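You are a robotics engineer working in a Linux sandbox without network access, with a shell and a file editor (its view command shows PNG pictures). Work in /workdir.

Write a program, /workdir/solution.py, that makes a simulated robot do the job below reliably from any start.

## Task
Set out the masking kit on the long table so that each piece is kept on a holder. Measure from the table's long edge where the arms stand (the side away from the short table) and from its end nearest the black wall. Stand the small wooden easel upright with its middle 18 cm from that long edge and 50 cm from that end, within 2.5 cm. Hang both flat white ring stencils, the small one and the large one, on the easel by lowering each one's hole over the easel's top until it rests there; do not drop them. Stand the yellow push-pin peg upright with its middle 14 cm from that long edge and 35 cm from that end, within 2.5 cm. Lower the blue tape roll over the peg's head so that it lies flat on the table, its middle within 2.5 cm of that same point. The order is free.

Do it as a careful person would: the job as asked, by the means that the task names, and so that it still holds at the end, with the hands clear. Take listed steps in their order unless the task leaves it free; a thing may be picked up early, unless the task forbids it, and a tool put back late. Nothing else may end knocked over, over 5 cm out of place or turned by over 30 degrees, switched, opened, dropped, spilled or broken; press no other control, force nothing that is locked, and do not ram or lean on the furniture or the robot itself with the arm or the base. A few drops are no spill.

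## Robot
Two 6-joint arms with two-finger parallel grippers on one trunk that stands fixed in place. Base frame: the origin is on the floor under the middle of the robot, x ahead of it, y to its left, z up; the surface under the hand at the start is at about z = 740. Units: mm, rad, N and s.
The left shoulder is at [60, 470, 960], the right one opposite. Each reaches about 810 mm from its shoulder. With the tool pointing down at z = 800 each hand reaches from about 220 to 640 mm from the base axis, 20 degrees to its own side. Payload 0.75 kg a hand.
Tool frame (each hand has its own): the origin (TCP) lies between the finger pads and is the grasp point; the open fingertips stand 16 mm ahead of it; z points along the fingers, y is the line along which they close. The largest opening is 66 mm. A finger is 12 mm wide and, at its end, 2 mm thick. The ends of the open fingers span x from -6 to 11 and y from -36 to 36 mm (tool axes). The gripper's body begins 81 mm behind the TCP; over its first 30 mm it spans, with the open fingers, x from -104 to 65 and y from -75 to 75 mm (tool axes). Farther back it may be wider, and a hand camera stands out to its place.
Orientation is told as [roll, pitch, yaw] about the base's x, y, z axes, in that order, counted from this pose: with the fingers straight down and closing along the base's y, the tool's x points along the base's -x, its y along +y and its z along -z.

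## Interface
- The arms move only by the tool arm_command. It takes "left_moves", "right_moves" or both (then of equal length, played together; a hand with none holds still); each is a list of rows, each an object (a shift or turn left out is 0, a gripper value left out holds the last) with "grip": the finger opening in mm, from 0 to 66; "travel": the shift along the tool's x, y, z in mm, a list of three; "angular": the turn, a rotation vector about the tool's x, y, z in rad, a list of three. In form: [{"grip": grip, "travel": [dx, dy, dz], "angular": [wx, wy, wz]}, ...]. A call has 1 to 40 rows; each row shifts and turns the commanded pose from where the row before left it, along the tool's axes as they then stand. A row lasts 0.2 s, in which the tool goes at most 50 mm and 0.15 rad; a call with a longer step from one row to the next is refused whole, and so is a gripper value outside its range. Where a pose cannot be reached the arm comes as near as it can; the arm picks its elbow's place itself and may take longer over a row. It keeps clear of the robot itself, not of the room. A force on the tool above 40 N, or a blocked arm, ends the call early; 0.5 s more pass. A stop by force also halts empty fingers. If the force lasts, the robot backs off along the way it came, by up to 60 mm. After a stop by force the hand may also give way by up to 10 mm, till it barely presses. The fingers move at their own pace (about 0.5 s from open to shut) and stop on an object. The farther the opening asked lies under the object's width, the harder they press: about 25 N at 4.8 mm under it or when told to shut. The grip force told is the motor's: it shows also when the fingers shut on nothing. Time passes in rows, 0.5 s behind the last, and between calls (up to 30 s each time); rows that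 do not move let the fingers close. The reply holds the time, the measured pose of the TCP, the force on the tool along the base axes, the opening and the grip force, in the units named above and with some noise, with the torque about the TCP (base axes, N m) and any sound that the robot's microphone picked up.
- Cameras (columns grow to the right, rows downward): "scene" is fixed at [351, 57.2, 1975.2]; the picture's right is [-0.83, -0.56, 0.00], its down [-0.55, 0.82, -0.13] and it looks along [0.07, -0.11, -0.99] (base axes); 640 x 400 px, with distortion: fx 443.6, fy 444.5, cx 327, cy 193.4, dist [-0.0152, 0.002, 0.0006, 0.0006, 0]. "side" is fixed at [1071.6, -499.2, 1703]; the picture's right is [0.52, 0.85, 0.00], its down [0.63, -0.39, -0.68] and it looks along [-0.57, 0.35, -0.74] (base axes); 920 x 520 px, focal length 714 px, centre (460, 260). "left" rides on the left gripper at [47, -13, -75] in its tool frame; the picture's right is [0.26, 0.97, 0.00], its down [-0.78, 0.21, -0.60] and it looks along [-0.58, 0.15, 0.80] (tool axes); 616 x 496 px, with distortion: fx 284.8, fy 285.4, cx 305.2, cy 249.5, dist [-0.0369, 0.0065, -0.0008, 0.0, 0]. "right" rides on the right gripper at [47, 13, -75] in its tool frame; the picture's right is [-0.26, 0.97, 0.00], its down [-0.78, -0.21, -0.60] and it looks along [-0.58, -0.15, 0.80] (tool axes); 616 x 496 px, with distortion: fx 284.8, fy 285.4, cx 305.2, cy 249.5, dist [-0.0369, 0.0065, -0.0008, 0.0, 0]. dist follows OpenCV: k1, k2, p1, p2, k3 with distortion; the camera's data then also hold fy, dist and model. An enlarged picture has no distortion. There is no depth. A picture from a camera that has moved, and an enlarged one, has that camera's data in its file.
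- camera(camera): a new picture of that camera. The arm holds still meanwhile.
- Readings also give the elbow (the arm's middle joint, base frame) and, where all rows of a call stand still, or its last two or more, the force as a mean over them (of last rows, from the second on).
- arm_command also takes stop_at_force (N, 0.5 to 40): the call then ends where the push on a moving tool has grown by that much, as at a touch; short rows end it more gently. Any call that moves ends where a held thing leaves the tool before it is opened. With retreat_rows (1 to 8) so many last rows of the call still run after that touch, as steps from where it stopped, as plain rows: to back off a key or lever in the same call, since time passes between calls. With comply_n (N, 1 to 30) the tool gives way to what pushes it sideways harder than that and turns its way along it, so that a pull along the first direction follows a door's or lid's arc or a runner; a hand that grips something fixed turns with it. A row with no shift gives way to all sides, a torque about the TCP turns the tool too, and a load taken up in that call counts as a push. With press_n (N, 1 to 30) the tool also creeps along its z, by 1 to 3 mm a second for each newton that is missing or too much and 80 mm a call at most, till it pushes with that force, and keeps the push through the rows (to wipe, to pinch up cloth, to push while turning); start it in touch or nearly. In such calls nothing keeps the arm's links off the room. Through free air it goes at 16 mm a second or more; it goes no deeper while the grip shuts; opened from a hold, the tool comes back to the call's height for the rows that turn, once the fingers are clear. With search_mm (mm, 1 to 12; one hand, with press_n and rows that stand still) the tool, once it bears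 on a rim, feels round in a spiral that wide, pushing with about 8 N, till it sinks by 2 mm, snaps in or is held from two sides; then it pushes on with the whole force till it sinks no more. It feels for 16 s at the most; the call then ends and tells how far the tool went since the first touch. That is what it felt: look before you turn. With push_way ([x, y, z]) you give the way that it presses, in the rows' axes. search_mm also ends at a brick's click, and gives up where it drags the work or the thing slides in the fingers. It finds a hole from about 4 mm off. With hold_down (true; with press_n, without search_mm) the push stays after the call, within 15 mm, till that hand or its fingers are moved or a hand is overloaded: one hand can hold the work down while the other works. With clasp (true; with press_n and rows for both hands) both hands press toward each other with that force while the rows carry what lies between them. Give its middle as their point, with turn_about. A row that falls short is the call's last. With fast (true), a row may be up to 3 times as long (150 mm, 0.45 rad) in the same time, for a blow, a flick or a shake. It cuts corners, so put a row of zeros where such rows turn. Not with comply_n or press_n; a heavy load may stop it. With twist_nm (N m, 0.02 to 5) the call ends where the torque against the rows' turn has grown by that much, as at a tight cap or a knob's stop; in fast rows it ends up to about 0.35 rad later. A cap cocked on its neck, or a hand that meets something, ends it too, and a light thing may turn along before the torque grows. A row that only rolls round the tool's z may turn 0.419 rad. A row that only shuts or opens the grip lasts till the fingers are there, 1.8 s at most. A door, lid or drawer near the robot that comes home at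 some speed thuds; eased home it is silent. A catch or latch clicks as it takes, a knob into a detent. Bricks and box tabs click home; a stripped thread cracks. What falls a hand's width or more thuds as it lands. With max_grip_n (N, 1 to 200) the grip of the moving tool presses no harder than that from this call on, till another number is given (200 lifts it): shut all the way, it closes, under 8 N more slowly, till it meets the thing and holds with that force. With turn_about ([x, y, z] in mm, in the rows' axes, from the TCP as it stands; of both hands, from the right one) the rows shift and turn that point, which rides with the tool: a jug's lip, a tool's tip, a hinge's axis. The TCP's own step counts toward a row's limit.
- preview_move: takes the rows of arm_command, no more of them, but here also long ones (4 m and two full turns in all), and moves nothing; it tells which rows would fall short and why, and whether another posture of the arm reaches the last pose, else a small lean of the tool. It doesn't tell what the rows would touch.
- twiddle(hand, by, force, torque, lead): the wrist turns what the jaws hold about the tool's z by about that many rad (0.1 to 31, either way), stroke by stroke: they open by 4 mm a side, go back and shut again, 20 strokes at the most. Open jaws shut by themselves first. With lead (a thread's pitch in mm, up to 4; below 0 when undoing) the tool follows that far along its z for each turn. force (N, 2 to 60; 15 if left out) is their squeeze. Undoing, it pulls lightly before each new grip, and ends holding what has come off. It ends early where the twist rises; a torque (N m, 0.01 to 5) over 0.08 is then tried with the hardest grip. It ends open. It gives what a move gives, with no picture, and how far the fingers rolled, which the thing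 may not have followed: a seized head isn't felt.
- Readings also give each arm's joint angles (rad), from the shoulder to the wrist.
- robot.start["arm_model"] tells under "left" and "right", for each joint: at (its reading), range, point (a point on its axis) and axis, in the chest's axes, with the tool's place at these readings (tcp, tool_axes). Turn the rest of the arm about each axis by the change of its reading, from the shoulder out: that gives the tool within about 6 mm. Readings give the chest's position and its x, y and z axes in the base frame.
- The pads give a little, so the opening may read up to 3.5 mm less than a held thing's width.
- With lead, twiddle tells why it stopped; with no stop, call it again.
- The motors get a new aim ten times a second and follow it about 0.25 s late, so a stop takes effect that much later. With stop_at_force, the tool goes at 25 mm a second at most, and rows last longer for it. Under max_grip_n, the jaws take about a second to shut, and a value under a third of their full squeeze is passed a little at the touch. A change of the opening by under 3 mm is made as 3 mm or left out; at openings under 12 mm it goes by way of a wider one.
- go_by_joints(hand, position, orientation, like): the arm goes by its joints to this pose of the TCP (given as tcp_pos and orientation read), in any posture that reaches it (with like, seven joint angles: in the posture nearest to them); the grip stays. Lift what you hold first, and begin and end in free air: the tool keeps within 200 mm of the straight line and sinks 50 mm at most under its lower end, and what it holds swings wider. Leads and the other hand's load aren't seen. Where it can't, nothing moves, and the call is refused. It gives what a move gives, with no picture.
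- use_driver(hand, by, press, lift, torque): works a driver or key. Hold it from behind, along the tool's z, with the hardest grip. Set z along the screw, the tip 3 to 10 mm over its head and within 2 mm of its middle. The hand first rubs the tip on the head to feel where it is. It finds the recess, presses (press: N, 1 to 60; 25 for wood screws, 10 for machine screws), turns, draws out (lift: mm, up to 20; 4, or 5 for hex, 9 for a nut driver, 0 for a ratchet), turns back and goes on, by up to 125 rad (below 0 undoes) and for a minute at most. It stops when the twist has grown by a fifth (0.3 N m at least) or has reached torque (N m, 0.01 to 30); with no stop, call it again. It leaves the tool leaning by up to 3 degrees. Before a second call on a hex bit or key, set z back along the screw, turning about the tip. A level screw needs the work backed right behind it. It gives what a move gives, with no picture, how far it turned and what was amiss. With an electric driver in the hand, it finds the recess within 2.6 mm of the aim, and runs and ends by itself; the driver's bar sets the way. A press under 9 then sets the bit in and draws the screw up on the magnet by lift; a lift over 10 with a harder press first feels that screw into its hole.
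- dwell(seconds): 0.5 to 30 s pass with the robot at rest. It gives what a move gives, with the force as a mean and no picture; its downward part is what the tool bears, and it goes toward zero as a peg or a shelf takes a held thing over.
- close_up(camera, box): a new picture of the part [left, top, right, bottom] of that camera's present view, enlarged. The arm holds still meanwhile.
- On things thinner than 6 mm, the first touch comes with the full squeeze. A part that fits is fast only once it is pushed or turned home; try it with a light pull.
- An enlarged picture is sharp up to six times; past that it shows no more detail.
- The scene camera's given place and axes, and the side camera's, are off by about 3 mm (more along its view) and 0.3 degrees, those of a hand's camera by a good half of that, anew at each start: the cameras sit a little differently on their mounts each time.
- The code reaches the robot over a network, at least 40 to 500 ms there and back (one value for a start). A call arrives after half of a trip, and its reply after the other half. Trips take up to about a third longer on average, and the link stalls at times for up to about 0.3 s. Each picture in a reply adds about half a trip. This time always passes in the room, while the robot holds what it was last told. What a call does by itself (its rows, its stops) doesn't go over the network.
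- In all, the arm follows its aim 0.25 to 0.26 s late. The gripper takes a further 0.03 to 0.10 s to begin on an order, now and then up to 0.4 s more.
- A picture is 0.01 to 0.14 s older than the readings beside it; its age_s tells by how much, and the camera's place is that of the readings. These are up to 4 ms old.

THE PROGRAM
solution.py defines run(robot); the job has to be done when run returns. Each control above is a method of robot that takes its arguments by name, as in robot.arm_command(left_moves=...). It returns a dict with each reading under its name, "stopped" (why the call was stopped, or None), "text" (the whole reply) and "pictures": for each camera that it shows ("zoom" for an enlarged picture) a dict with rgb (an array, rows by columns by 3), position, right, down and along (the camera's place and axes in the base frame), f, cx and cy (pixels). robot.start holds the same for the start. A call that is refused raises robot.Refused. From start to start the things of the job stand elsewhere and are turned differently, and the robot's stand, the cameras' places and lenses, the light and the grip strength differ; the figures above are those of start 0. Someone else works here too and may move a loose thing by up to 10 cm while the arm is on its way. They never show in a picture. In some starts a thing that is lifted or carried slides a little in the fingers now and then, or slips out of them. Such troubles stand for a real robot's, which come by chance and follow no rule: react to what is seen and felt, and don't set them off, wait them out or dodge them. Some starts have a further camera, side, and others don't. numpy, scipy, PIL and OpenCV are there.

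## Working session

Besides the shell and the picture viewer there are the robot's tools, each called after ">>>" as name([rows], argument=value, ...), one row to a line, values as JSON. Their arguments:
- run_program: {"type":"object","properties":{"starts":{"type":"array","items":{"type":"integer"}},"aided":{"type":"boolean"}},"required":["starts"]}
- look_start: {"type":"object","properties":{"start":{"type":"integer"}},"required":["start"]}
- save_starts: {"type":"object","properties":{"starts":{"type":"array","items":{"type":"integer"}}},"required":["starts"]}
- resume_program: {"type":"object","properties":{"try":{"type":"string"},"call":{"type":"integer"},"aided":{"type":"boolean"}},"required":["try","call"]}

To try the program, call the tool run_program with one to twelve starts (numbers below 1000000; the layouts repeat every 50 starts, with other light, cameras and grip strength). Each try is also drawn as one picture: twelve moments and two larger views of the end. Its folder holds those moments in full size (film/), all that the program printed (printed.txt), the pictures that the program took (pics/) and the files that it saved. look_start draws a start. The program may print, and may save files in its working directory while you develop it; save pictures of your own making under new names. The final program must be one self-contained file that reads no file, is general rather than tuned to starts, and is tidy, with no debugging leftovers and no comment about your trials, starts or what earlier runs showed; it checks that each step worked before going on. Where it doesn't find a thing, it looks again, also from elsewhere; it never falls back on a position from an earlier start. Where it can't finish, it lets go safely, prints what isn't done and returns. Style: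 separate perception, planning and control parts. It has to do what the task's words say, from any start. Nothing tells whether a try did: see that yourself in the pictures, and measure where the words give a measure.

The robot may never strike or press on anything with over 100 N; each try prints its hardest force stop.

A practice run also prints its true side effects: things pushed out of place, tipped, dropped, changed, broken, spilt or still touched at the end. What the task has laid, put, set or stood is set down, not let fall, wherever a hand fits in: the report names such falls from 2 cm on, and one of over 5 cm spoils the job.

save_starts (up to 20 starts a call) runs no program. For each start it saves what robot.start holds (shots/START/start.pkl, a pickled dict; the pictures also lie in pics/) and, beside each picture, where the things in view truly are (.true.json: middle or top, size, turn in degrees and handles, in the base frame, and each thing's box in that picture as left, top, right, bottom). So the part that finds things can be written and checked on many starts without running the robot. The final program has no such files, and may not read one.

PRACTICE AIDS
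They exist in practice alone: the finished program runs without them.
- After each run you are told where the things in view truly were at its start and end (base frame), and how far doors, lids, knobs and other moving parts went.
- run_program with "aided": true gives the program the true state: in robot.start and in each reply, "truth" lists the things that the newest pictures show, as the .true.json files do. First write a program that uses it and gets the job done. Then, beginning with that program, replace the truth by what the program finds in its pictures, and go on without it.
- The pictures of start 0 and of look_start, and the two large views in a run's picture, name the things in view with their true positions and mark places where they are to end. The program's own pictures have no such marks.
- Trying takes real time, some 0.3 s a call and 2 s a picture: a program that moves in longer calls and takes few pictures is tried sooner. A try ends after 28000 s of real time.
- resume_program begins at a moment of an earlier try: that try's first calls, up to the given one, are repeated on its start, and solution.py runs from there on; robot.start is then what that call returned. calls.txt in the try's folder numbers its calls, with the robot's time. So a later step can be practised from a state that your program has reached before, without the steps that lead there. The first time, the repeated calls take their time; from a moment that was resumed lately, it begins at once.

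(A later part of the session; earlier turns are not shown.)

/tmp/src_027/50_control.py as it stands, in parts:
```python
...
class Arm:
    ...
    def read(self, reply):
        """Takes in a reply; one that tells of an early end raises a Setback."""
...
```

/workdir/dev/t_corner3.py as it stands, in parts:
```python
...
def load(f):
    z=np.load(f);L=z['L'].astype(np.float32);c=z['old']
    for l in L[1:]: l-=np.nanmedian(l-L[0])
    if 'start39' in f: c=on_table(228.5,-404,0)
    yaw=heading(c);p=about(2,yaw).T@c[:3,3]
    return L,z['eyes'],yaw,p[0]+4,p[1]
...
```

```bash
cd /workdir; python dev/stats.py 027; cat > dev/t_err.py <<'EOF'
import sys,glob,re,pickle,numpy as np
np.set_printoptions(suppress=True,precision=1,linewidth=220)
vec=lambda s:np.array([float(x) for x in s.split()])
for d in sorted(sum((glob.glob(f'/workdir/runs/{a}*') for a in sys.argv[1:]),[])):
    T=open(d+'/log.txt').read()
    c=vec(re.search(r'CORNER \[([^\]]*)\]',T)[1])[:2]
    i=T.index('PUT easel');goal=vec(re.search(r'PUT easel \[([^\]]*)\]',T)[1])[:2]
    S=[vec(m)[:2] for m in re.findall(r'\n      easel: \[([^\]]*)\]',T[i:])]
    D=pickle.load(open(d+'/dbg.pkl','rb'));top=None
    for n,tr in D['truth']:
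        for t in tr:
            if 'top' in t and t['name'].startswith('long table far'): top=np.array(t['top'][:2])
            if t['name']=='mini easel': e=np.array(t['centre'][:2])
    hand=re.findall(r'PLAN easel\s+\(\'(\w+)\', [\d.]+, ([\d.]+)',T)
    print(d.split('/')[-1].ljust(14),hand,'put err',S[0]-goal,'final est err',S[-1]-goal,'true err',e-(top+[-200,35]),'true-est',e-(top+[-200,35])-(S[-1]-goal))
EOF
python dev/t_err.py 027 025 017; grep -B6 SETBACK runs/027_start89/log.txt runs/027_start82/log.txt | cut -c1-260
```

```text
027_start139  ea fall  1 t 1 mv 1 | pe fall  1 t 0 mv 1 | ta fall  0 t 0 mv 1 | la fall  9 t 8/ 8 push  3 et0 | sm fall  5 t16/16 push  3 et0
027_start38   ea fall  1 t 0 mv 0 | pe fall  0 t 0 mv 1 | ta fall  1 t 1 mv 0 | la fall  6 t 9/ 8 push  4 et0 | sm fall  3 t15/16 push  4 et0
027_start39   ea fall  3 t 1 mv 2 | pe fall  0 t 1 mv 0 | ta fall  0 t 0 mv 0 | la fall  6 t 8/ 8 push  0 et0 | sm fall  1 t16/16 push  1 et0
027_start80   ea fall  0 t 0 mv 0 | pe fall  0 t 0 mv 0 | ta fall  0 t 0 mv 1 | la fall  5 t 8/ 8 push  1 et0 | sm fall  6 t24/24 push  1 et0
027_start81   ea fall  2 t 1 mv 0 | pe fall  1 t 1 mv 1 | ta fall  0 t 0 mv 0 | la fall  5 t 9/ 8 push  1 et0 | sm fall  2 t16/16 push  2 et0
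027_start82   ea fall  2 t 0 mv 2 | pe fall  0 t 0 mv 1 | ta fall  0 t 0 mv 1 | la fall  5 t10/ 8 push  1 et3 | sm fall  0 t15/16 push  3 et0
027_start83   ea fall  0 t 0 mv 0 | pe fall  1 t 0 mv 0 | ta fall  0 t 0 mv 0 | la fall  7 t 8/ 8 push  1 et0 | sm fall  2 t24/24 push  3 et0
027_start84   ea fall  0 t 0 mv 1 | pe fall  0 t 0 mv 0 | ta fall  1 t 0 mv 0 | la fall  5 t 8/ 8 push  1 et0 | sm fall  2 t16/16 push  1 et0
027_start85   ea fall  1 t 0 mv 0 | pe fall  4 t 1 mv 4 | ta fall  1 t 1 mv 1 | la fall  9 t25/24 push  1 et0 | sm fall  2 t16/16 push  1 et0
027_start87   ea fall  2 t 1 mv 0 | pe fall  0 t 0 mv 0 | ta fall  0 t 0 mv 0 | la fall  3 t 8/ 8 push  2 et2 | sm fall  0 t16/16 push  1 et0
027_start88   ea fall  1 t 0 mv 0 | pe fall  0 t 1 mv 1 | ta fall  0 t 0 mv 0 | la fall  7 t 9/ 8 push  4 et0 | sm fall  1 t15/16 push  3 et0
027_start89   ea fall  0 t 0 mv 0 | pe fall  0 t 0 mv 1 | ta fall  0 t 0 mv 0 | la fall  4 t 8/ 8 push  0 et2 | sm fall  2 t16/16 push  2 et0
017_start302   [('left', '0.5')] put err [2.3 3. ] final est err [2.7 5.7] true err [5. 7.] true-est [2.3 1.3]
017_start353   [('left', '0.2')] put err [ 3.9 -2.9] final est err [ 7.6 -9. ] true err [ 9. -8.] true-est [1.4 1. ]
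017_start404   [('left', '1.2')] put err [2.7 1.8] final est err [1.7 4.7] true err [3. 3.] true-est [ 1.3 -1.7]
017_start455   [('right', '0.2')] put err [-0.3  0. ] final est err [-1.8 -1.8] true err [ 0. -3.] true-est [ 1.8 -1.2]
017_start510   [('right', '0.2')] put err [1.4 0.1] final est err [ 1.2 -0.8] true err [ 4. -2.] true-est [ 2.8 -1.2]
017_start561   [('left', '0.5')] put err [1.1 2.6] final est err [0.9 1. ] true err [4. 4.] true-est [3.1 3. ]
017_start612   [('left', '1.0')] put err [-0.7 -1. ] final est err [-5.8  0.8] true err [-2.  1.] true-est [3.8 0.2]
017_start665   [('left', '1.5')] put err [ 1.9 -1.6] final est err [ 5.6 -2.2] true err [ 5. -8.] true-est [-0.6 -5.8]
017_start717   [('right', '1.0'), ('left', '0.5')] put err [ 0.6 -0.2] final est err [-0.1 -2.2] true err [2. 2.] true-est [2.1 4.2]
017_start770   [('left', '0.5')] put err [-0.4 -1.2] final est err [2.7 0.3] true err [ 4. -3.] true-est [ 1.3 -3.3]
017_start825   [('right', '0.2')] put err [1.  0.8] final est err [ 0.9 -0.1] true err [2. 0.] true-est [1.1 0.1]
017_start878   [('left', '1.2')] put err [ 1.3 -2. ] final est err [ 2.3 -3.3] true err [ 4. -2.] true-est [1.7 1.3]
025_start1001  [('left', '0.5')] put err [2.9 2. ] final est err [3.  1.1] true err [ 4. -3.] true-est [ 1.  -4.1]
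025_start1052  [('left', '0.5')] put err [0.2 3.3] final est err [-0.7  3.6] true err [2. 5.] true-est [2.7 1.4]
025_start1059  [('left', '0.2')] put err [ 0.1 -2.1] final est err [ 0.  -3.1] true err [ 2. -3.] true-est [2.  0.1]
025_start1106  [('left', '1.0')] put err [1.6 1.3] final est err [3.3 3.8] true err [5. 1.] true-est [ 1.7 -2.8]
025_start1122  [('left', '0.2')] put err [0.9 1.8] final est err [-0.3 -3.4] true err [3. 1.] true-est [3.3 4.4]
025_start1123  [('right', '0.2')] put err [ 0.2 -2.4] final est err [ 3.7 -4.3] true err [ 6. -7.] true-est [ 2.3 -2.7]
027_start139   [('left', '0.2')] put err [-0.3 -3.3] final est err [ 2.1 -8.5] true err [ 5. -8.] true-est [2.9 0.5]
027_start38    [('left', '0.2')] put err [-0.4 -2.6] final est err [ -1.7 -10. ] true err [  1. -11.] true-est [ 2.7 -1. ]
027_start39    [('left', '0.2')] put err [ 6.5 -3.6] final est err [ 7.  -2.9] true err [11. -3.] true-est [ 4.  -0.1]
027_start80    [('left', '1.0')] put err [1.  0.8] final est err [-1.3  2.8] true err [ 1. -2.] true-est [ 2.3 -4.8]
027_start81    [('left', '0.5')] put err [-0.6  2.1] final est err [-2.9  2.8] true err [1. 7.] true-est [3.9 4.2]
027_start82    [('left', '1.0')] put err [ 4.1 -5.4] final est err [  5.5 -10.8] true err [  6. -11.] true-est [ 0.5 -0.2]
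027_start83    [('left', '0.5')] put err [-1.7 -0.9] final est err [-5.4 -1.1] true err [-3. -3.] true-est [ 2.4 -1.9]
027_start84    [('right', '0.2')] put err [-1.8  0.2] final est err [-2.3 -0.1] true err [1. 1.] true-est [3.3 1.1]
027_start85    [('left', '1.2')] put err [-1.6 -2.1] final est err [-2.4 -2.4] true err [ 0. -1.] true-est [2.4 1.4]
027_start87    [('left', '0.2')] put err [ 0.1 -1.5] final est err [ 1.5 -2.6] true err [ 4. -6.] true-est [ 2.5 -3.4]
027_start88    [('left', '0.2')] put err [-0.5 -5.5] final est err [ -1.4 -12.8] true err [  0. -15.] true-est [ 1.4 -2.2]
027_start89    [('left', '0.2')] put err [-0.7 -0.3] final est err [-1.8 -2.2] true err [ 1. -3.] true-est [ 2.8 -0.8]
runs/027_start89/log.txt-[  88.9]     call 72 picture ['right']
runs/027_start89/log.txt-[  88.9]   fit#35 peg sup 1.00 vis 0.85 mis 0.22 [ 564.3 -263.6    0.2] yaw -45 tilt 0.2 d [-0.2  0.6  0.2] rot [0.2 0.  0. ] check_place
runs/027_start89/log.txt-[  88.9]     truth mini e[407, 89, 810] y-165.0 t0 circle[260, 161, 742] y180.0 t0 circle[265, 310, 742] y180.0 t0 canvas[530, -207, 755] y-67.0 t0 maskin[378, -247, 752] y-147.0 t0
runs/027_start89/log.txt-[  91.6]     truth mini e[407, 89, 810] y-165.0 t0 circle[260, 161, 742] y180.0 t0 circle[265, 310, 742] y180.0 t0 canvas[518, -181, 755] y-65.0 t0 maskin[378, -247, 752] y-147.0 t0
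runs/027_start89/log.txt-[  91.6]     call 74 picture ['right']
runs/027_start89/log.txt-[  91.6]   fit#36 peg sup 0.00 vis 0.85 mis 1.60 [ 564.5 -264.2    0. ] yaw -45 tilt 0.0 d [0. 0. 0.] rot [0. 0. 0.] check_place
runs/027_start89/log.txt:[  91.6] SETBACK the peg is no longer where it was
--
runs/027_start82/log.txt-[ 145.1]   fit#61 tape roll sup 1.00 vis 0.85 mis 0.18 [ 361.  -401.2    0.8] yaw 105 tilt 0.1 d [0.  0.1 0.8] rot [-0.1  0.   0. ] check_place
runs/027_start82/log.txt-[ 145.1]     truth mini e[460, 33, 810] y-134.0 t0 circle[310, 111, 742] y180.0 t0 circle[315, 260, 742] y180.0 t0 canvas[417, -112, 755] y17.0 t0 maskin[434, -388, 752] y-81.0 t0
runs/027_start82/log.txt-[ 148.2]   right follow at [ 351.7 -364.    43.1] err [-3.2 -1.1 -4.9] 0.8deg gap 35.1 gf 0.1 F [4.8, 3.1, 6.4] bend 2.03
runs/027_start82/log.txt-[ 149.1]   right settle at [ 354.9 -362.9   48.1] err [0.  0.  0.1] 0.1deg gap 35.1 gf 0.0 F [-3.6, -1.9, -10.4] bend 2.02
runs/027_start82/log.txt-[ 149.1]     call 109 picture ['right']
runs/027_start82/log.txt-[ 149.1]   fit#62 tape roll sup 0.03 vis 0.74 mis 1.57 [ 349.9 -392.2   -0. ] yaw 105 tilt 0.0 d [-11.1   8.9  -0. ] rot [ 0.  0. -0.] check_place
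runs/027_start82/log.txt:[ 149.1] SETBACK the tape roll is no longer where it was
```

```bash
cd /workdir; for s in 88 139; do echo == $s; awk '/PLAN large/{f=1} f' runs/027_start$s/log.txt | grep -v "picture\|watch\|confirm" | sed 's/canvas.*//' | grep -B16 -A0 "PUT " | cut -c1-210; done
```

```text
== 88
[ 258.5]   fit#100 large ring sup 0.91 vis 0.49 mis 0.38 [409.1  -9.2 167.5] yaw 15 tilt 8.0 d [0.2 0.5 0.5] rot [0.  0.1 0. ] check_hold
[ 258.5]   fit#101 easel sup 0.00 vis 0.00 mis 0.00 [409.5 -13.5   0. ] yaw -135 tilt 0.0 d [0. 0. 0.] rot [0. 0. 0.] check_place
[ 258.5]     truth mini e[406, -18, 810] y-135.0 t0 circle[260, 61, 742] y180.0 t0 circle[406, -16, 910] y-149.0 t8 
[ 261.3]   left follow at [461.2   8.8 174.9] err [-0.4  0.7 -4.5] 0.6deg gap 16.8 gf 33.3 F [-15.9, 14.8, -2.4] bend 0.86
[ 261.3]     truth mini e[406, -18, 810] y-135.0 t0 circle[260, 61, 742] y180.0 t0 circle[406, -18, 915] y-149.0 t9 
[ 262.4]   left settle at [460.5   7.7 179.9] err [-1.2 -0.4  0.5] 0.5deg gap 16.8 gf 32.7 F [2.7, -1.4, -7.1] bend 0.85
[ 262.4]     truth mini e[406, -18, 810] y-135.0 t0 circle[260, 61, 742] y180.0 t0 circle[405, -18, 794] y-149.0 t9 
[ 266.2]   left follow at [459.4   9.3  59.1] err [-2.3  1.2 -1.4] 0.3deg gap 16.8 gf 33.1 F [4.7, -1.0, 4.9] bend 0.98
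[ 266.2]     truth mini e[406, -18, 810] y-135.0 t0 circle[260, 61, 742] y180.0 t0 circle[406, -20, 796] y-149.0 t9 
[ 267.3]   left settle at [460.4   7.1  60.3] err [-1.2 -0.9 -0.3] 0.5deg gap 16.8 gf 32.8 F [-15.5, 13.2, 3.4] bend 0.96
[ 267.3]   fit#102 large ring sup 0.94 vis 0.49 mis 0.33 [409.2 -12.4  53.7] yaw 15 tilt 8.5 d [0.2 0.  0.1] rot [ 0.  0. -0.] check_hold
[ 267.3]     truth mini e[405, -22, 810] y-137.0 t0 circle[260, 61, 742] y180.0 t0 circle[407, -20, 782] y-149.0 t9 
[ 270.0]   left follow at [461.5   6.5  47.1] err [ 0.1 -1.6  0.6] 0.3deg gap 16.8 gf 32.9 F [-14.2, 11.8, 4.9] bend 0.95
[ 270.0]     truth mini e[405, -22, 810] y-137.0 t0 circle[260, 61, 742] y180.0 t0 circle[404, -20, 775] y-152.0 t10 
[ 271.3]   left set_grip at [463.    5.6  47.7] err [ 1.6 -2.5  1.2] 0.3deg gap 28.5 gf 0.0 F [-7.2, 6.1, 3.5] bend 0.95
[ 276.9]   left withdraw at [468.5  35.7 237.8] err [-1.6  1.6  0.4] 0.6deg gap 28.5 gf 0.1 F [16.3, -14.0, 0.6] bend 1.10
[ 276.9] PUT large ring [409.5 -12.   39.3] yaw 15 tilt 8.0
--
[ 318.3]   left follow at [380.6  22.5 179. ] err [ 2.5  2.8 -2.5] 0.3deg gap 17.2 gf 32.7 F [-9.7, 15.7, -0.4] bend 1.08
[ 318.3]   fit#126 small ring sup 0.89 vis 0.39 mis 0.44 [407.7 -10.7 174.3] yaw 135 tilt 15.8 d [0.1 0.  0. ] rot [ 0. -0.  0.] check_hold
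[ 318.3]   fit#127 easel sup 1.00 vis 0.07 mis 0.28 [408.8 -15.7   0.1] yaw -136 tilt 0.0 d [-0.2  2.1  0.1] rot [-0.  -0.   0.7] check_place
[ 318.3]     truth mini e[405, -22, 810] y-137.0 t0 circle[404, -17, 916] y-100.0 t16 circle[404, -20, 775] y-152.0 t10 
[ 321.1]   left follow at [380.5  21.7 179.1] err [ 2.6  2.  -2.4] 0.2deg gap 17.2 gf 32.8 F [-7.8, 12.1, -0.7] bend 1.07
[ 321.1]     truth mini e[405, -22, 810] y-137.0 t0 circle[402, -18, 916] y-100.0 t16 circle[404, -20, 775] y-152.0 t10 
[ 322.3]   left settle at [378.7  20.7 179.4] err [ 0.8  1.  -2.1] 0.2deg gap 17.2 gf 32.8 F [-8.8, 15.1, -2.0] bend 1.07
[ 322.3]     truth mini e[405, -22, 810] y-137.0 t0 circle[400, -19, 833] y-100.0 t15 circle[404, -20, 775] y-152.0 t10 
[ 325.2]   left follow at [376.7  20.3  96.6] err [-1.2  0.6 -0.9] 0.5deg gap 17.2 gf 32.9 F [1.6, -1.3, 5.5] bend 1.18
[ 325.2]   left settle at [376.7  20.3  96.6] err [-1.2  0.6 -0.9] 0.5deg gap 17.2 gf 32.9 F [1.6, -1.3, 5.5] bend 1.18
[ 325.2]   fit#128 small ring sup 0.84 vis 0.39 mis 0.44 [403.9 -12.5  91.7] yaw 135 tilt 15.5 d [-0.1  0.1  0.1] rot [ 0.  0. -0.] check_hold
[ 325.2]     truth mini e[405, -25, 810] y-137.0 t0 circle[400, -20, 820] y-100.0 t15 circle[404, -24, 775] y-153.0 t10 
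[ 327.9]   left follow at [376.8  20.   83.1] err [-1.3  0.3 -0.3] 0.4deg gap 17.2 gf 33.0 F [2.2, -2.8, 5.6] bend 1.19
[ 327.9]     truth mini e[405, -25, 810] y-137.0 t0 circle[400, -20, 819] y-100.0 t13 circle[404, -24, 775] y-153.0 t10 
[ 329.2]   left set_grip at [376.4  20.6  81.6] err [-1.7  0.9 -1.8] 0.6deg gap 29.2 gf 0.0 F [3.4, -2.4, 5.4] bend 1.19
[ 334.2]   left withdraw at [362.9  33.4 255.1] err [-2.   3.6 -1.1] 0.9deg gap 29.2 gf 0.0 F [8.4, -11.2, -0.5] bend 1.24
[ 334.2] PUT small ring [404.5 -13.3  78.7] yaw 135 tilt 16.0
== 139
[ 196.1]   fit#100 large ring sup 1.00 vis 0.30 mis 0.22 [406.8  96.9 169.2] yaw -120 tilt 8.0 d [-0.4 -0.1  0.3] rot [0. 0. 0.] check_hold
[ 196.1]   fit#101 easel sup 0.00 vis 0.00 mis 0.00 [407.3  93.4   0. ] yaw -167 tilt 0.0 d [0. 0. 0.] rot [0. 0. 0.] check_place
[ 197.6]   left follow at [374.4  49.7 176.4] err [ 0.3  0.7 -3.1] 0.4deg gap 16.8 gf 27.8 F [-8.0, 11.2, 1.2] bend 1.37
[ 197.6]     truth mini e[408, 88, 810] y-167.0 t0 circle[260, 161, 742] y180.0 t0 circle[409, 87, 916] y76.0 t8 
[ 198.4]   left settle at [375.2  47.9 179.7] err [ 1.1 -1.1  0.2] 0.1deg gap 16.8 gf 28.0 F [0.4, 1.1, -9.7] bend 1.36
[ 198.4]     truth mini e[408, 88, 810] y-167.0 t0 circle[260, 161, 742] y180.0 t0 circle[409, 88, 794] y76.0 t8 
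[ 202.4]   left follow at [374.8  50.7  57.2] err [ 0.7  1.7 -1.1] 0.6deg gap 16.8 gf 27.6 F [1.0, -0.7, 5.2] bend 1.45
[ 202.4]     truth mini e[408, 88, 810] y-167.0 t0 circle[260, 161, 742] y180.0 t0 circle[409, 88, 792] y76.0 t8 
[ 203.4]     truth mini e[408, 88, 810] y-167.0 t0 circle[260, 161, 742] y180.0 t0 circle[409, 85, 794] y76.0 t8 
[ 204.2]   left settle at [374.1  48.2  58. ] err [-0.1 -0.8 -0.3] 0.1deg gap 16.8 gf 27.8 F [-5.9, 12.0, 1.8] bend 1.45
[ 204.2]   fit#102 large ring sup 0.97 vis 0.30 mis 0.38 [406.4  94.5  50.8] yaw -120 tilt 7.9 d [-0.5  0.   0.2] rot [ 0.  0. -0.] check_hold
[ 204.2]     truth mini e[409, 85, 810] y-167.0 t0 circle[260, 161, 742] y180.0 t0 circle[410, 83, 784] y76.0 t8 
[ 206.3]   left follow at [374.3  45.6  48.2] err [-0.3 -3.5  4.1] 0.5deg gap 16.8 gf 27.9 F [-4.5, 8.0, 5.1] bend 1.45
[ 206.3]     truth mini e[409, 85, 810] y-167.0 t0 circle[260, 161, 742] y180.0 t0 circle[410, 86, 775] y78.0 t10 
[ 207.3]   left set_grip at [375.6  45.6  48.5] err [ 1.  -3.4  4.4] 0.6deg gap 28.9 gf 0.1 F [-3.6, 6.9, 4.9] bend 1.45
[ 212.3]   left withdraw at [342.7  43.6 243. ] err [-3.1 -1.   3. ] 0.6deg gap 28.9 gf 0.1 F [5.6, -12.2, -3.0] bend 1.55
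[ 212.3] PUT large ring [405.8  94.9  37. ] yaw -120 tilt 8.0
--
[ 245.7]   fit#127 easel sup 1.00 vis 0.07 mis 0.20 [409.3  92.7   0. ] yaw -167 tilt 0.0 d [-0.2  1.6  0. ] rot [-0.  -0.   0.9] check_place
[ 245.7]     truth mini e[409, 85, 810] y-167.0 t0 circle[410, 91, 918] y-130.0 t16 circle[410, 86, 775] y78.0 t10 
[ 247.2]   left follow at [400.6 139.  179.5] err [ 1.7  1.3 -1.3] 0.4deg gap 17.4 gf 27.9 F [-7.8, 6.1, 1.4] bend 1.43
[ 247.2]   left settle at [400.6 139.  179.5] err [ 1.7  1.3 -1.3] 0.4deg gap 17.4 gf 27.9 F [-7.8, 6.1, 1.4] bend 1.43
[ 247.2]     truth mini e[409, 85, 810] y-167.0 t0 circle[408, 92, 831] y-130.0 t15 circle[410, 86, 775] y78.0 t10 
[ 250.0]   left follow at [399.4 141.1  93.7] err [ 0.5  3.3 -2.7] 0.6deg gap 17.4 gf 28.5 F [1.2, -1.9, 6.0] bend 1.53
[ 250.0]     truth mini e[409, 85, 810] y-167.0 t0 circle[408, 91, 830] y-129.0 t16 circle[410, 86, 775] y78.0 t10 
[ 250.8]     truth mini e[409, 85, 810] y-167.0 t0 circle[407, 89, 833] y-130.0 t16 circle[410, 86, 775] y78.0 t10 
[ 251.8]   left settle at [397.7 137.6  95. ] err [-1.2 -0.1 -1.4] 0.4deg gap 17.4 gf 28.1 F [3.1, -1.2, -7.7] bend 1.53
[ 251.8]     truth mini e[409, 85, 810] y-167.0 t0 circle[407, 88, 833] y-130.0 t16 circle[410, 86, 775] y78.0 t10 
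[ 251.8]   fit#128 small ring sup 0.95 vis 0.40 mis 0.32 [406.8  96.   91.4] yaw 105 tilt 15.8 d [-0.1  0.2  0.2] rot [0. 0. 0.] check_hold
[ 251.8]     truth mini e[410, 82, 810] y-167.0 t0 circle[409, 87, 823] y-130.0 t16 circle[410, 83, 775] y78.0 t9 
[ 254.1]   left follow at [399.4 136.1  85.3] err [ 0.3 -1.4  3.2] 0.4deg gap 17.4 gf 28.1 F [3.6, -1.5, 5.8] bend 1.53
[ 254.1]     truth mini e[410, 82, 810] y-167.0 t0 circle[408, 88, 818] y-128.0 t6 circle[410, 83, 775] y78.0 t9 
[ 255.1]   left set_grip at [399.7 136.2  84.1] err [ 0.6 -1.4  2. ] 0.5deg gap 29.4 gf 0.0 F [1.6, -0.6, 5.1] bend 1.53
[ 259.5]   left withdraw at [395.8 153.5 255.7] err [-1.7  1.9  2. ] 0.4deg gap 29.4 gf 0.0 F [8.0, -8.5, -2.3] bend 1.56
[ 259.5] PUT small ring [408.   97.   78.3] yaw 105 tilt 16.0
```

>>> run_program(starts=[2030,2131,2232,2333,2434,2535,2636,2737,2838,2939,3000,3105], aided=true)

```text
start 2030: the program ran to its end; ended at 287 s after 218 calls; force stops 0; side effects: none; picture: runs/028_start2030/film.png
truly, at the start (base frame, mm): mini easel middle [592.0, 78.0, 810.0], turned 94.0 degrees; long table far end top [655.0, 5.0, 740.0], turned -90.0 degrees; circle stencil middle [310.0, 111.0, 742.0], turned 180.0 degrees; circle stencil middle [315.0, 260.0, 742.0], turned 180.0 degrees; canvas riser middle [575.0, -173.0, 755.0], turned 19.0 degrees; masking tape roll middle [417.0, -318.0, 752.0], turned 133.0 degrees; paint cup middle [610.0, 850.0, 783.0], turned -25.0 degrees; canvas riser middle [670.0, 771.0, 755.0], turned 180.0 degrees; paint cup middle [610.0, 950.0, 783.0], turned 75.0 degrees
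truly, at the end (base frame, mm): mini easel middle [452.0, 32.0, 810.0], turned 92.0 degrees; long table far end top [655.0, 5.0, 740.0], turned -90.0 degrees; circle stencil middle [457.0, 33.0, 818.0], turned -151.0 degrees; circle stencil middle [454.0, 32.0, 775.0], turned -116.0 degrees; canvas riser middle [416.0, -111.0, 755.0], turned 21.0 degrees; masking tape roll middle [419.0, -114.0, 752.0], turned 131.0 degrees
Done.

start 2131: the program ran to its end; ended at 355 s after 249 calls; force stops 0; side effects: none; picture: runs/028_start2131/film.png
truly, at the start (base frame, mm): mini easel middle [617.0, 92.0, 810.0], turned -90.0 degrees; long table far end top [605.0, 55.0, 740.0], turned -90.0 degrees; circle stencil middle [260.0, 161.0, 742.0], turned 180.0 degrees; circle stencil middle [265.0, 310.0, 742.0], turned 180.0 degrees; canvas riser middle [519.0, -214.0, 755.0], turned -150.0 degrees; masking tape roll middle [378.0, -275.0, 752.0], turned -144.0 degrees
truly, at the end (base frame, mm): mini easel middle [409.0, 95.0, 810.0], turned -135.0 degrees; long table far end top [605.0, 55.0, 740.0], turned -90.0 degrees; circle stencil middle [404.0, 100.0, 819.0], turned -135.0 degrees; circle stencil middle [408.0, 94.0, 774.0], turned -166.0 degrees; canvas riser middle [366.0, -60.0, 755.0], turned -103.0 degrees; masking tape roll middle [362.0, -59.0, 752.0], turned -83.0 degrees; paint cup middle [560.0, 900.0, 783.0], turned -25.0 degrees
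Setback: the peg is no longer where it was.
Done.

start 2232: the program ran to its end; ended at 268 s after 234 calls; force stops 0; side effects: none; picture: runs/028_start2232/film.png
truly, at the start (base frame, mm): mini easel middle [653.0, 106.0, 810.0], turned -129.0 degrees; long table far end top [655.0, 5.0, 740.0], turned -90.0 degrees; circle stencil middle [310.0, 111.0, 742.0], turned 180.0 degrees; circle stencil middle [315.0, 260.0, 742.0], turned 180.0 degrees; canvas riser middle [468.0, -201.0, 755.0], turned 2.0 degrees; masking tape roll middle [371.0, -400.0, 752.0], turned -83.0 degrees; paint cup middle [610.0, 850.0, 783.0], turned -25.0 degrees; canvas riser middle [670.0, 771.0, 755.0], turned 180.0 degrees; paint cup middle [610.0, 950.0, 783.0], turned 75.0 degrees
truly, at the end (base frame, mm): mini easel middle [459.0, 28.0, 810.0], turned -136.0 degrees; long table far end top [655.0, 5.0, 740.0], turned -90.0 degrees; circle stencil middle [454.0, 33.0, 819.0], turned -135.0 degrees; circle stencil middle [458.0, 28.0, 775.0], turned -162.0 degrees; canvas riser middle [416.0, -116.0, 755.0], turned 23.0 degrees; masking tape roll middle [416.0, -110.0, 752.0], turned -11.0 degrees
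Setback: the peg is no longer where it was.
Done.

start 2333: the program ran to its end; ended at 248 s after 219 calls; force stops 0; side effects: none; picture: runs/028_start2333/film.png
truly, at the start (base frame, mm): mini easel middle [582.0, 173.0, 810.0], turned -99.0 degrees; long table far end top [605.0, -45.0, 740.0], turned -90.0 degrees; circle stencil middle [260.0, 61.0, 742.0], turned 180.0 degrees; circle stencil middle [265.0, 210.0, 742.0], turned 180.0 degrees; canvas riser middle [468.0, -288.0, 755.0], turned 83.0 degrees; masking tape roll middle [358.0, -351.0, 752.0], turned -73.0 degrees; paint cup middle [560.0, 800.0, 783.0], turned -25.0 degrees; paint cup middle [560.0, 900.0, 783.0], turned 75.0 degrees; canvas riser middle [620.0, 721.0, 755.0], turned 180.0 degrees; canvas riser middle [680.0, 724.0, 755.0], turned 180.0 degrees; paint cup middle [650.0, 890.0, 783.0], turned 113.0 degrees
truly, at the end (base frame, mm): mini easel middle [412.0, -9.0, 810.0], turned -164.0 degrees; long table far end top [605.0, -45.0, 740.0], turned -90.0 degrees; circle stencil middle [410.0, -1.0, 819.0], turned -130.0 degrees; circle stencil middle [411.0, -7.0, 775.0], turned 61.0 degrees; canvas riser middle [365.0, -161.0, 755.0], turned 83.0 degrees; masking tape roll middle [366.0, -160.0, 752.0], turned -73.0 degrees
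Done.

start 2434: the program ran to its end; ended at 262 s after 221 calls; force stops 0; side effects: none; picture: runs/028_start2434/film.png
truly, at the start (base frame, mm): mini easel middle [545.0, -55.0, 810.0], turned -140.0 degrees; long table far end top [655.0, 5.0, 740.0], turned -90.0 degrees; circle stencil middle [310.0, 111.0, 742.0], turned 180.0 degrees; circle stencil middle [315.0, 260.0, 742.0], turned 180.0 degrees; canvas riser middle [487.0, -315.0, 755.0], turned -179.0 degrees; masking tape roll middle [344.0, -278.0, 752.0], turned -17.0 degrees
truly, at the end (base frame, mm): mini easel middle [454.0, 41.0, 810.0], turned -135.0 degrees; long table far end top [655.0, 5.0, 740.0], turned -90.0 degrees; circle stencil middle [449.0, 47.0, 819.0], turned -169.0 degrees; circle stencil middle [453.0, 43.0, 775.0], turned -156.0 degrees; canvas riser middle [418.0, -112.0, 755.0], turned -163.0 degrees; masking tape roll middle [414.0, -111.0, 752.0], turned 31.0 degrees
Done.

start 2535: the program ran to its end; ended at 246 s after 217 calls; force stops 0; side effects: none; picture: runs/028_start2535/film.png
truly, at the start (base frame, mm): mini easel middle [599.0, 261.0, 810.0], turned -166.0 degrees; long table far end top [655.0, 55.0, 740.0], turned -90.0 degrees; circle stencil middle [310.0, 161.0, 742.0], turned 180.0 degrees; circle stencil middle [315.0, 310.0, 742.0], turned 180.0 degrees; canvas riser middle [594.0, -115.0, 755.0], turned 173.0 degrees; masking tape roll middle [340.0, -246.0, 752.0], turned -145.0 degrees
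truly, at the end (base frame, mm): mini easel middle [455.0, 88.0, 810.0], turned 163.0 degrees; long table far end top [655.0, 55.0, 740.0], turned -90.0 degrees; circle stencil middle [458.0, 94.0, 818.0], turned -123.0 degrees; circle stencil middle [456.0, 89.0, 775.0], turned 109.0 degrees; canvas riser middle [415.0, -61.0, 755.0], turned 174.0 degrees; masking tape roll middle [410.0, -65.0, 752.0], turned -90.0 degrees
Done.

start 2636: the program ran to its end; ended at 243 s after 219 calls; force stops 0; side effects: none; picture: runs/028_start2636/film.png
truly, at the start (base frame, mm): mini easel middle [464.0, -38.0, 810.0], turned 95.0 degrees; long table far end top [655.0, 5.0, 740.0], turned -90.0 degrees; circle stencil middle [310.0, 111.0, 742.0], turned 180.0 degrees; circle stencil middle [315.0, 260.0, 742.0], turned 180.0 degrees; canvas riser middle [467.0, -174.0, 755.0], turned 59.0 degrees; masking tape roll middle [350.0, -359.0, 752.0], turned 61.0 degrees
truly, at the end (base frame, mm): mini easel middle [457.0, 39.0, 810.0], turned 105.0 degrees; long table far end top [655.0, 5.0, 740.0], turned -90.0 degrees; circle stencil middle [461.0, 41.0, 818.0], turned -170.0 degrees; circle stencil middle [457.0, 40.0, 775.0], turned -139.0 degrees; canvas riser middle [416.0, -111.0, 755.0], turned 75.0 degrees; masking tape roll middle [413.0, -117.0, 752.0], turned 44.0 degrees
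Done.

start 2737: the program ran to its end; ended at 252 s after 224 calls; force stops 0; side effects: none; picture: runs/028_start2737/film.png
truly, at the start (base frame, mm): mini easel middle [486.0, 195.0, 810.0], turned -129.0 degrees; long table far end top [605.0, 5.0, 740.0], turned -90.0 degrees; circle stencil middle [260.0, 111.0, 742.0], turned 180.0 degrees; circle stencil middle [265.0, 260.0, 742.0], turned 180.0 degrees; canvas riser middle [518.0, -168.0, 755.0], turned -69.0 degrees; masking tape roll middle [302.0, -311.0, 752.0], turned 2.0 degrees
truly, at the end (base frame, mm): mini easel middle [412.0, 37.0, 810.0], turned -150.0 degrees; long table far end top [605.0, 5.0, 740.0], turned -90.0 degrees; circle stencil middle [408.0, 44.0, 819.0], turned -115.0 degrees; circle stencil middle [411.0, 39.0, 775.0], turned 78.0 degrees; canvas riser middle [366.0, -106.0, 755.0], turned -54.0 degrees; masking tape roll middle [366.0, -110.0, 752.0], turned -19.0 degrees; paint cup middle [560.0, 850.0, 783.0], turned -25.0 degrees
Done.

start 2838: the program ran to its end; ended at 252 s after 222 calls; force stops 0; side effects: none; picture: runs/028_start2838/film.png
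truly, at the start (base frame, mm): mini easel middle [540.0, 67.0, 810.0], turned -113.0 degrees; long table far end top [605.0, -45.0, 740.0], turned -90.0 degrees; circle stencil middle [260.0, 61.0, 742.0], turned 180.0 degrees; circle stencil middle [265.0, 210.0, 742.0], turned 180.0 degrees; canvas riser middle [516.0, -100.0, 755.0], turned -6.0 degrees; masking tape roll middle [356.0, -362.0, 752.0], turned -158.0 degrees
truly, at the end (base frame, mm): mini easel middle [415.0, -18.0, 810.0], turned -137.0 degrees; long table far end top [605.0, -45.0, 740.0], turned -90.0 degrees; circle stencil middle [410.0, -13.0, 818.0], turned -99.0 degrees; circle stencil middle [414.0, -16.0, 775.0], turned -149.0 degrees; canvas riser middle [364.0, -157.0, 755.0], turned -21.0 degrees; masking tape roll middle [369.0, -158.0, 752.0], turned -149.0 degrees; paint cup middle [560.0, 800.0, 783.0], turned -25.0 degrees
Done.

start 2939: the program ran to its end; ended at 246 s after 219 calls; force stops 0; side effects: none; picture: runs/028_start2939/film.png
truly, at the start (base frame, mm): mini easel middle [606.0, 35.0, 810.0], turned -115.0 degrees; long table far end top [605.0, 55.0, 740.0], turned -90.0 degrees; circle stencil middle [260.0, 161.0, 742.0], turned 180.0 degrees; circle stencil middle [265.0, 310.0, 742.0], turned 180.0 degrees; canvas riser middle [559.0, -267.0, 755.0], turned -58.0 degrees; masking tape roll middle [378.0, -247.0, 752.0], turned -147.0 degrees
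truly, at the end (base frame, mm): mini easel middle [411.0, 86.0, 810.0], turned -166.0 degrees; long table far end top [605.0, 55.0, 740.0], turned -90.0 degrees; circle stencil middle [409.0, 95.0, 818.0], turned -148.0 degrees; circle stencil middle [411.0, 88.0, 775.0], turned 76.0 degrees; canvas riser middle [367.0, -58.0, 755.0], turned -1.0 degrees; masking tape roll middle [367.0, -63.0, 752.0], turned -149.0 degrees
Done.

start 3000: the program ran to its end; ended at 307 s after 227 calls; force stops 0; side effects: none; picture: runs/028_start3000/film.png
truly, at the start (base frame, mm): mini easel middle [559.0, 72.0, 810.0], turned 147.0 degrees; long table far end top [605.0, 5.0, 740.0], turned -90.0 degrees; circle stencil middle [260.0, 111.0, 742.0], turned 180.0 degrees; circle stencil middle [265.0, 260.0, 742.0], turned 180.0 degrees; canvas riser middle [609.0, -330.0, 755.0], turned 159.0 degrees; masking tape roll middle [465.0, -347.0, 752.0], turned 90.0 degrees
truly, at the end (base frame, mm): mini easel middle [406.0, 42.0, 810.0], turned 120.0 degrees; long table far end top [605.0, 5.0, 740.0], turned -90.0 degrees; circle stencil middle [410.0, 45.0, 818.0], turned -86.0 degrees; circle stencil middle [408.0, 42.0, 775.0], turned 77.0 degrees; canvas riser middle [367.0, -113.0, 755.0], turned -155.0 degrees; masking tape roll middle [367.0, -110.0, 752.0], turned 93.0 degrees; paint cup middle [560.0, 850.0, 783.0], turned -25.0 degrees
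Done.

start 3105: the program ran to its end; ended at 291 s after 216 calls; force stops 0; side effects: none; picture: runs/028_start3105/film.png
truly, at the start (base frame, mm): mini easel middle [555.0, -97.0, 810.0], turned 159.0 degrees; long table far end top [705.0, 5.0, 740.0], turned -90.0 degrees; circle stencil middle [360.0, 111.0, 742.0], turned 180.0 degrees; circle stencil middle [365.0, 260.0, 742.0], turned 180.0 degrees; canvas riser middle [709.0, -305.0, 755.0], turned -173.0 degrees; masking tape roll middle [513.0, -279.0, 752.0], turned 14.0 degrees
truly, at the end (base frame, mm): mini easel middle [502.0, 47.0, 810.0], turned 164.0 degrees; long table far end top [705.0, 5.0, 740.0], turned -90.0 degrees; circle stencil middle [505.0, 55.0, 817.0], turned -142.0 degrees; circle stencil middle [503.0, 49.0, 775.0], turned 118.0 degrees; canvas riser middle [464.0, -103.0, 755.0], turned -173.0 degrees; masking tape roll middle [464.0, -109.0, 752.0], turned 18.0 degrees
Done.
```

```bash
cd /workdir; python dev/stats.py 028; cat > dev/near.py <<'EOF'
import sys,glob,re,numpy as np
for d in sorted(sum((glob.glob(f'/workdir/runs/{a}*') for a in sys.argv[1:]),[])):
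    L=open(d+'/log.txt').read().split('\n');out=[];truth=''
    F=[(m[1],m[2],float(m[3]),float(m[4]),l.split()[-1]) for l in L if (m:=re.search(r'fit#(\d+) (.*?) sup ([\d.]+) vis ([\d.]+)',l))]
    for who,lo,vis in (('confirm',0.8,0),('watch',0.6,0.45),('check_place',0.7,0.3),('check_hold',0.65,0.1)):
        w=[f"#{n}{s[:2]}{a:.2f}/{b:.2f}" for n,s,a,b,k in F if k==who and a<lo and b>=vis]
        if w: out.append(who+' '+' '.join(w[:7])+(f' +{len(w)-7}' if len(w)>7 else ''))
    ev=min(b for n,s,a,b,k in F if k=='confirm' and s=='easel' and a>0.65)
    cal=max(max(eval(re.search(r'CAL (\[.*?\])',l)[1])) for l in L if ' CAL ' in l)
    print(d.split('/')[-1].ljust(14),f'easelvis {ev:.2f} cal {cal}',' | '.join(out))
    for i,l in enumerate(L):
        if 'SETBACK' in l or 'REFUSED' in l or 'STOPPED' in l or 'TEXT' in l:
            T=[x for x in L[:i] if ' truth ' in x]
            print('     ',l[:150]); 
            if 'SETBACK' in l:
                j=max(k for k in range(i) if ' PLAN ' in L[k]);T0=[x for x in L[:j] if ' truth ' in x]
                print('         plan',T0[-1][19:200]);print('         now ',T[-1][19:200])
EOF
python dev/near.py 027 028
```

```text
028_start2030 ea fall  1 t 0 mv 1 | pe fall  0 t 0 mv 0 | ta fall  0 t 0 mv 0 | la fall  4 t 8/ 8 push  1 et0 | sm fall  6 t24/24 push  5 et0
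028_start2131 ea fall  1 t 0 mv 0 | pe fall  1 t 0 mv 0 | ta fall  0 t 0 mv 0 | la fall  7 t 8/ 8 push  0 et0 | sm fall  3 t16/16 push  2 et0
028_start2232 ea fall  2 t 0 mv 1 | pe fall  0 t 0 mv 1 | ta fall  0 t 0 mv 0 | la fall  7 t 8/ 8 push  2 et0 | sm fall  1 t16/16 push  4 et0
028_start2333 ea fall  0 t 0 mv 0 | pe fall  0 t 0 mv 1 | ta fall  0 t 0 mv 0 | la fall  7 t 7/ 8 push  3 et0 | sm fall  3 t15/16 push  1 et0
028_start2434 ea fall  0 t 0 mv 0 | pe fall  1 t 1 mv 1 | ta fall  0 t 1 mv 1 | la fall  3 t10/ 8 push  1 et0 | sm fall  0 t16/16 push  3 et0
028_start2535 ea fall  3 t 0 mv 0 | pe fall  1 t 1 mv 2 | ta fall  0 t 0 mv 0 | la fall  9 t24/24 push  0 et0 | sm fall  3 t17/16 push  3 et0
028_start2636 ea fall  1 t 0 mv 0 | pe fall  1 t 1 mv 0 | ta fall  0 t 0 mv 0 | la fall  4 t 9/ 8 push  1 et0 | sm fall  4 t24/24 push  2 et0
028_start2737 ea fall  1 t 0 mv 0 | pe fall  0 t 0 mv 1 | ta fall  0 t 0 mv 0 | la fall  8 t 8/ 8 push  2 et0 | sm fall  1 t16/16 push  1 et0
028_start2838 ea fall  4 t 1 mv 3 | pe fall  1 t 0 mv 1 | ta fall  0 t 0 mv 0 | la fall  8 t 9/ 8 push  3 et1 | sm fall  5 t16/16 push  2 et0
028_start2939 ea fall  0 t 0 mv 1 | pe fall  0 t 0 mv 0 | ta fall  0 t 0 mv 0 | la fall  4 t 9/ 8 push  1 et2 | sm fall  1 t16/16 push  1 et0
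028_start3000 ea fall  0 t 0 mv 2 | pe fall  0 t 1 mv 1 | ta fall  0 t 1 mv 0 | la fall 10 t24/24 push  1 et0 | sm fall  5 t24/24 push  1 et0
028_start3105 ea fall  3 t 0 mv 4 | pe fall  4 t 1 mv 4 | ta fall  0 t 0 mv 0 | la fall  6 t 8/ 8 push  0 et0 | sm fall  7 t26/24 push  1 et0
027_start139   easelvis 0.18 cal 0.9 
027_start38    easelvis 0.31 cal 0.4 
027_start39    easelvis 0.20 cal 0.4 
027_start80    easelvis 0.29 cal 0.4 
027_start81    easelvis 0.20 cal 0.6 check_place #89la0.66/0.65
      [  35.5] REFUSED go_by_joints it found no way there; nothing moved {'hand': 'right', 'position': [218.16409186789087, -717.2285959490831, 1033.4544776
027_start82    easelvis 0.22 cal 0.3 confirm #65ta0.04/1.00 #146ea0.77/0.22 #147ea0.14/0.20 #148ea0.18/0.25 #149ea0.31/0.23 #150ea0.24/0.30 #151ea0.19/0.30 +2 | check_place #62ta0.03/0.74
      [ 149.1] SETBACK the tape roll is no longer where it was
         plan mini e[460, 33, 810] y-134.0 t0 circle[310, 111, 742] y180.0 t0 circle[315, 260, 742] y180.0 t0 canvas[417, -112, 755] y17.0 t0 maskin[371, -400, 752] y-82.0 t0
         now  mini e[460, 33, 810] y-134.0 t0 circle[310, 111, 742] y180.0 t0 circle[315, 260, 742] y180.0 t0 canvas[417, -112, 755] y17.0 t0 maskin[434, -388, 752] y-81.0 t0
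027_start83    easelvis 0.16 cal 0.3 
      [ 261.5] REFUSED go_by_joints it found no way there; nothing moved {'hand': 'left', 'position': [217.29544912427306, 717.6550712998121, 1033.453289645
027_start84    easelvis 0.14 cal 0.4 
027_start85    easelvis 0.33 cal 0.5 
027_start87    easelvis 0.18 cal 0.4 
027_start88    easelvis 0.39 cal 0.4 
027_start89    easelvis 0.38 cal 0.3 confirm #40pe0.00/0.85 | check_place #36pe0.00/0.85
      [  32.6] REFUSED go_by_joints it found no way there; nothing moved {'hand': 'right', 'position': [217.96412855044298, -717.2286451861005, 1033.5539508
      [  91.6] SETBACK the peg is no longer where it was
         plan mini e[407, 89, 810] y-165.0 t0 circle[260, 161, 742] y180.0 t0 circle[265, 310, 742] y180.0 t0 canvas[559, -267, 755] y-58.0 t0 maskin[378, -247, 752] y-147.0 t0
         now  mini e[407, 89, 810] y-165.0 t0 circle[260, 161, 742] y180.0 t0 circle[265, 310, 742] y180.0 t0 canvas[518, -181, 755] y-65.0 t0 maskin[378, -247, 752] y-147.0 t0
028_start2030  easelvis 0.29 cal 0.5 
028_start2131  easelvis 0.24 cal 0.4 confirm #41pe0.00/0.85 #146ea0.79/0.24 #147ea0.11/0.25 #148ea0.18/0.25 #149ea0.76/0.25 #150ea0.27/0.33 #151ea0.22/0.40 +4 | check_place #37pe0.00/0.85
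      [ 115.4] SETBACK the peg is no longer where it was
         plan mini e[407, 94, 810] y-135.0 t0 circle[260, 161, 742] y180.0 t0 circle[265, 310, 742] y180.0 t0 canvas[519, -214, 755] y-150.0 t0 maskin[378, -275, 752] y-144.0 t0
         now  mini e[407, 94, 810] y-135.0 t0 circle[260, 161, 742] y180.0 t0 circle[265, 310, 742] y180.0 t0 canvas[572, -213, 755] y-148.0 t0 maskin[378, -275, 752] y-144.0 t0
028_start2232  easelvis 0.18 cal 0.4 confirm #40pe0.00/0.85 | check_place #47pe0.59/0.48
      [  89.4] SETBACK the peg is no longer where it was
         plan mini e[459, 34, 810] y-134.0 t0 circle[310, 111, 742] y180.0 t0 circle[315, 260, 742] y180.0 t0 canvas[468, -201, 755] y2.0 t0 maskin[371, -400, 752] y-83.0 t0
         now  mini e[459, 34, 810] y-134.0 t0 circle[310, 111, 742] y180.0 t0 circle[315, 260, 742] y180.0 t0 canvas[441, -249, 755] y-8.0 t0 maskin[371, -400, 752] y-83.0 t0
028_start2333  easelvis 0.34 cal 0.8 
028_start2434  easelvis 0.15 cal 0.7 
      [  35.2] REFUSED go_by_joints it found no way there; nothing moved {'hand': 'right', 'position': [548.6689452756027, -57.93561319137124, 993.076872406
028_start2535  easelvis 0.23 cal 1.4 
028_start2636  easelvis 0.25 cal 0.4 
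028_start2737  easelvis 0.20 cal 0.3 
028_start2838  easelvis 0.14 cal 0.7 
028_start2939  easelvis 0.14 cal 0.6 
      [ 197.5] REFUSED go_by_joints it found no way there; nothing moved {'hand': 'left', 'position': [218.064419198425, 717.4287043860305, 1033.45378743488
028_start3000  easelvis 0.19 cal 0.5 
      [  37.0] REFUSED go_by_joints it found no way there; nothing moved {'hand': 'right', 'position': [218.16428407407955, -717.2288528586636, 1033.2532262
028_start3105  easelvis 0.34 cal 0.7 check_hold #100la0.53/0.35 #121sm0.33/0.41
```

```bash
cd /workdir; cat dev/sheet2.py | head -20; python dev/sheet2.py 028_start3105:99,100,101,121,122 028_start2232:47 028_start2131:146,149 027_start82:146 027_start81:89 028_start2939:146 027_start84:146; grep -n "fit#\(100\|101\|121\|122\) " runs/028_start3105/log.txt | cut -c1-200; grep "fit#4[678] " runs/028_start2232/log.txt | cut -c1-200
```

```text
import sys,glob,cv2,numpy as np
t=[]
for a in sys.argv[1:]:
    r,ns=a.split(':')
    for n in ns.split(','): t.append(cv2.imread(glob.glob(f'/workdir/runs/{r}/fit_{int(n):03d}_0.jpg')[0]))
while len(t)%4: t.append(t[0]*0)
cv2.imwrite('/workdir/viz/a.png',np.vstack([np.hstack(t[i:i+4]) for i in range(0,len(t),4)]))
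315:[ 217.1]   fit#100 large ring sup 0.53 vis 0.35 mis 0.92 [504.7  52.5 166.3] yaw -135 tilt 7.8 d [ 0.3 -0.  -0.2] rot [-0. -0.  0.] check_hold
317:[ 217.1]   fit#101 easel sup 0.88 vis 0.29 mis 0.52 [500.9  49.7  -0.1] yaw 165 tilt 0.0 d [-4.   0.2 -0.1] rot [-0.  -0.   0.3] check_place
389:[ 266.9]   fit#121 small ring sup 0.33 vis 0.41 mis 1.23 [405.8 110.5 148.6] yaw 39 tilt 7.6 d [-6.6 17.6 -1.1] rot [-0.  0. -0.] check_hold
391:[ 266.9]   fit#122 large ring sup 1.00 vis 0.60 mis 0.23 [505.8  51.4  32.5] yaw -0 tilt 8.5 d [-0.   0.3  0. ] rot [-0.  -0.1 -0. ] watch
[ 102.1]   fit#46 easel sup 0.95 vis 0.55 mis 0.46 [459.1  35.3   0.1] yaw -135 tilt 0.2 d [ 0.3 -0.1  0. ] rot [-0.   0.  -0.2] watch
[ 102.1]   fit#47 peg sup 0.59 vis 0.48 mis 0.90 [ 425.6 -276.     0.2] yaw 105 tilt 0.1 d [1.5 0.7 0.2] rot [ 0.1 -0.1  0. ] check_place
[ 105.0]   fit#48 peg sup 1.00 vis 0.48 mis 0.53 [ 424.5 -274.8    0.6] yaw 105 tilt 0.2 d [0.4 2.  0.6] rot [ 0.1 -0.1  0. ] check_placeTraceback (most recent call last):
  File "/workdir/dev/sheet2.py", line 5, in <module>
    for n in ns.split(','): t.append(cv2.imread(glob.glob(f'/workdir/runs/{r}/fit_{int(n):03d}_0.jpg')[0]))
                                                ~~~~~~~~~~~~~~~~~~~~~~~~~~~~~~~~~~~~~~~~~~~~~~~~~~~~~~^^^
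IndexError: list index out of range
```

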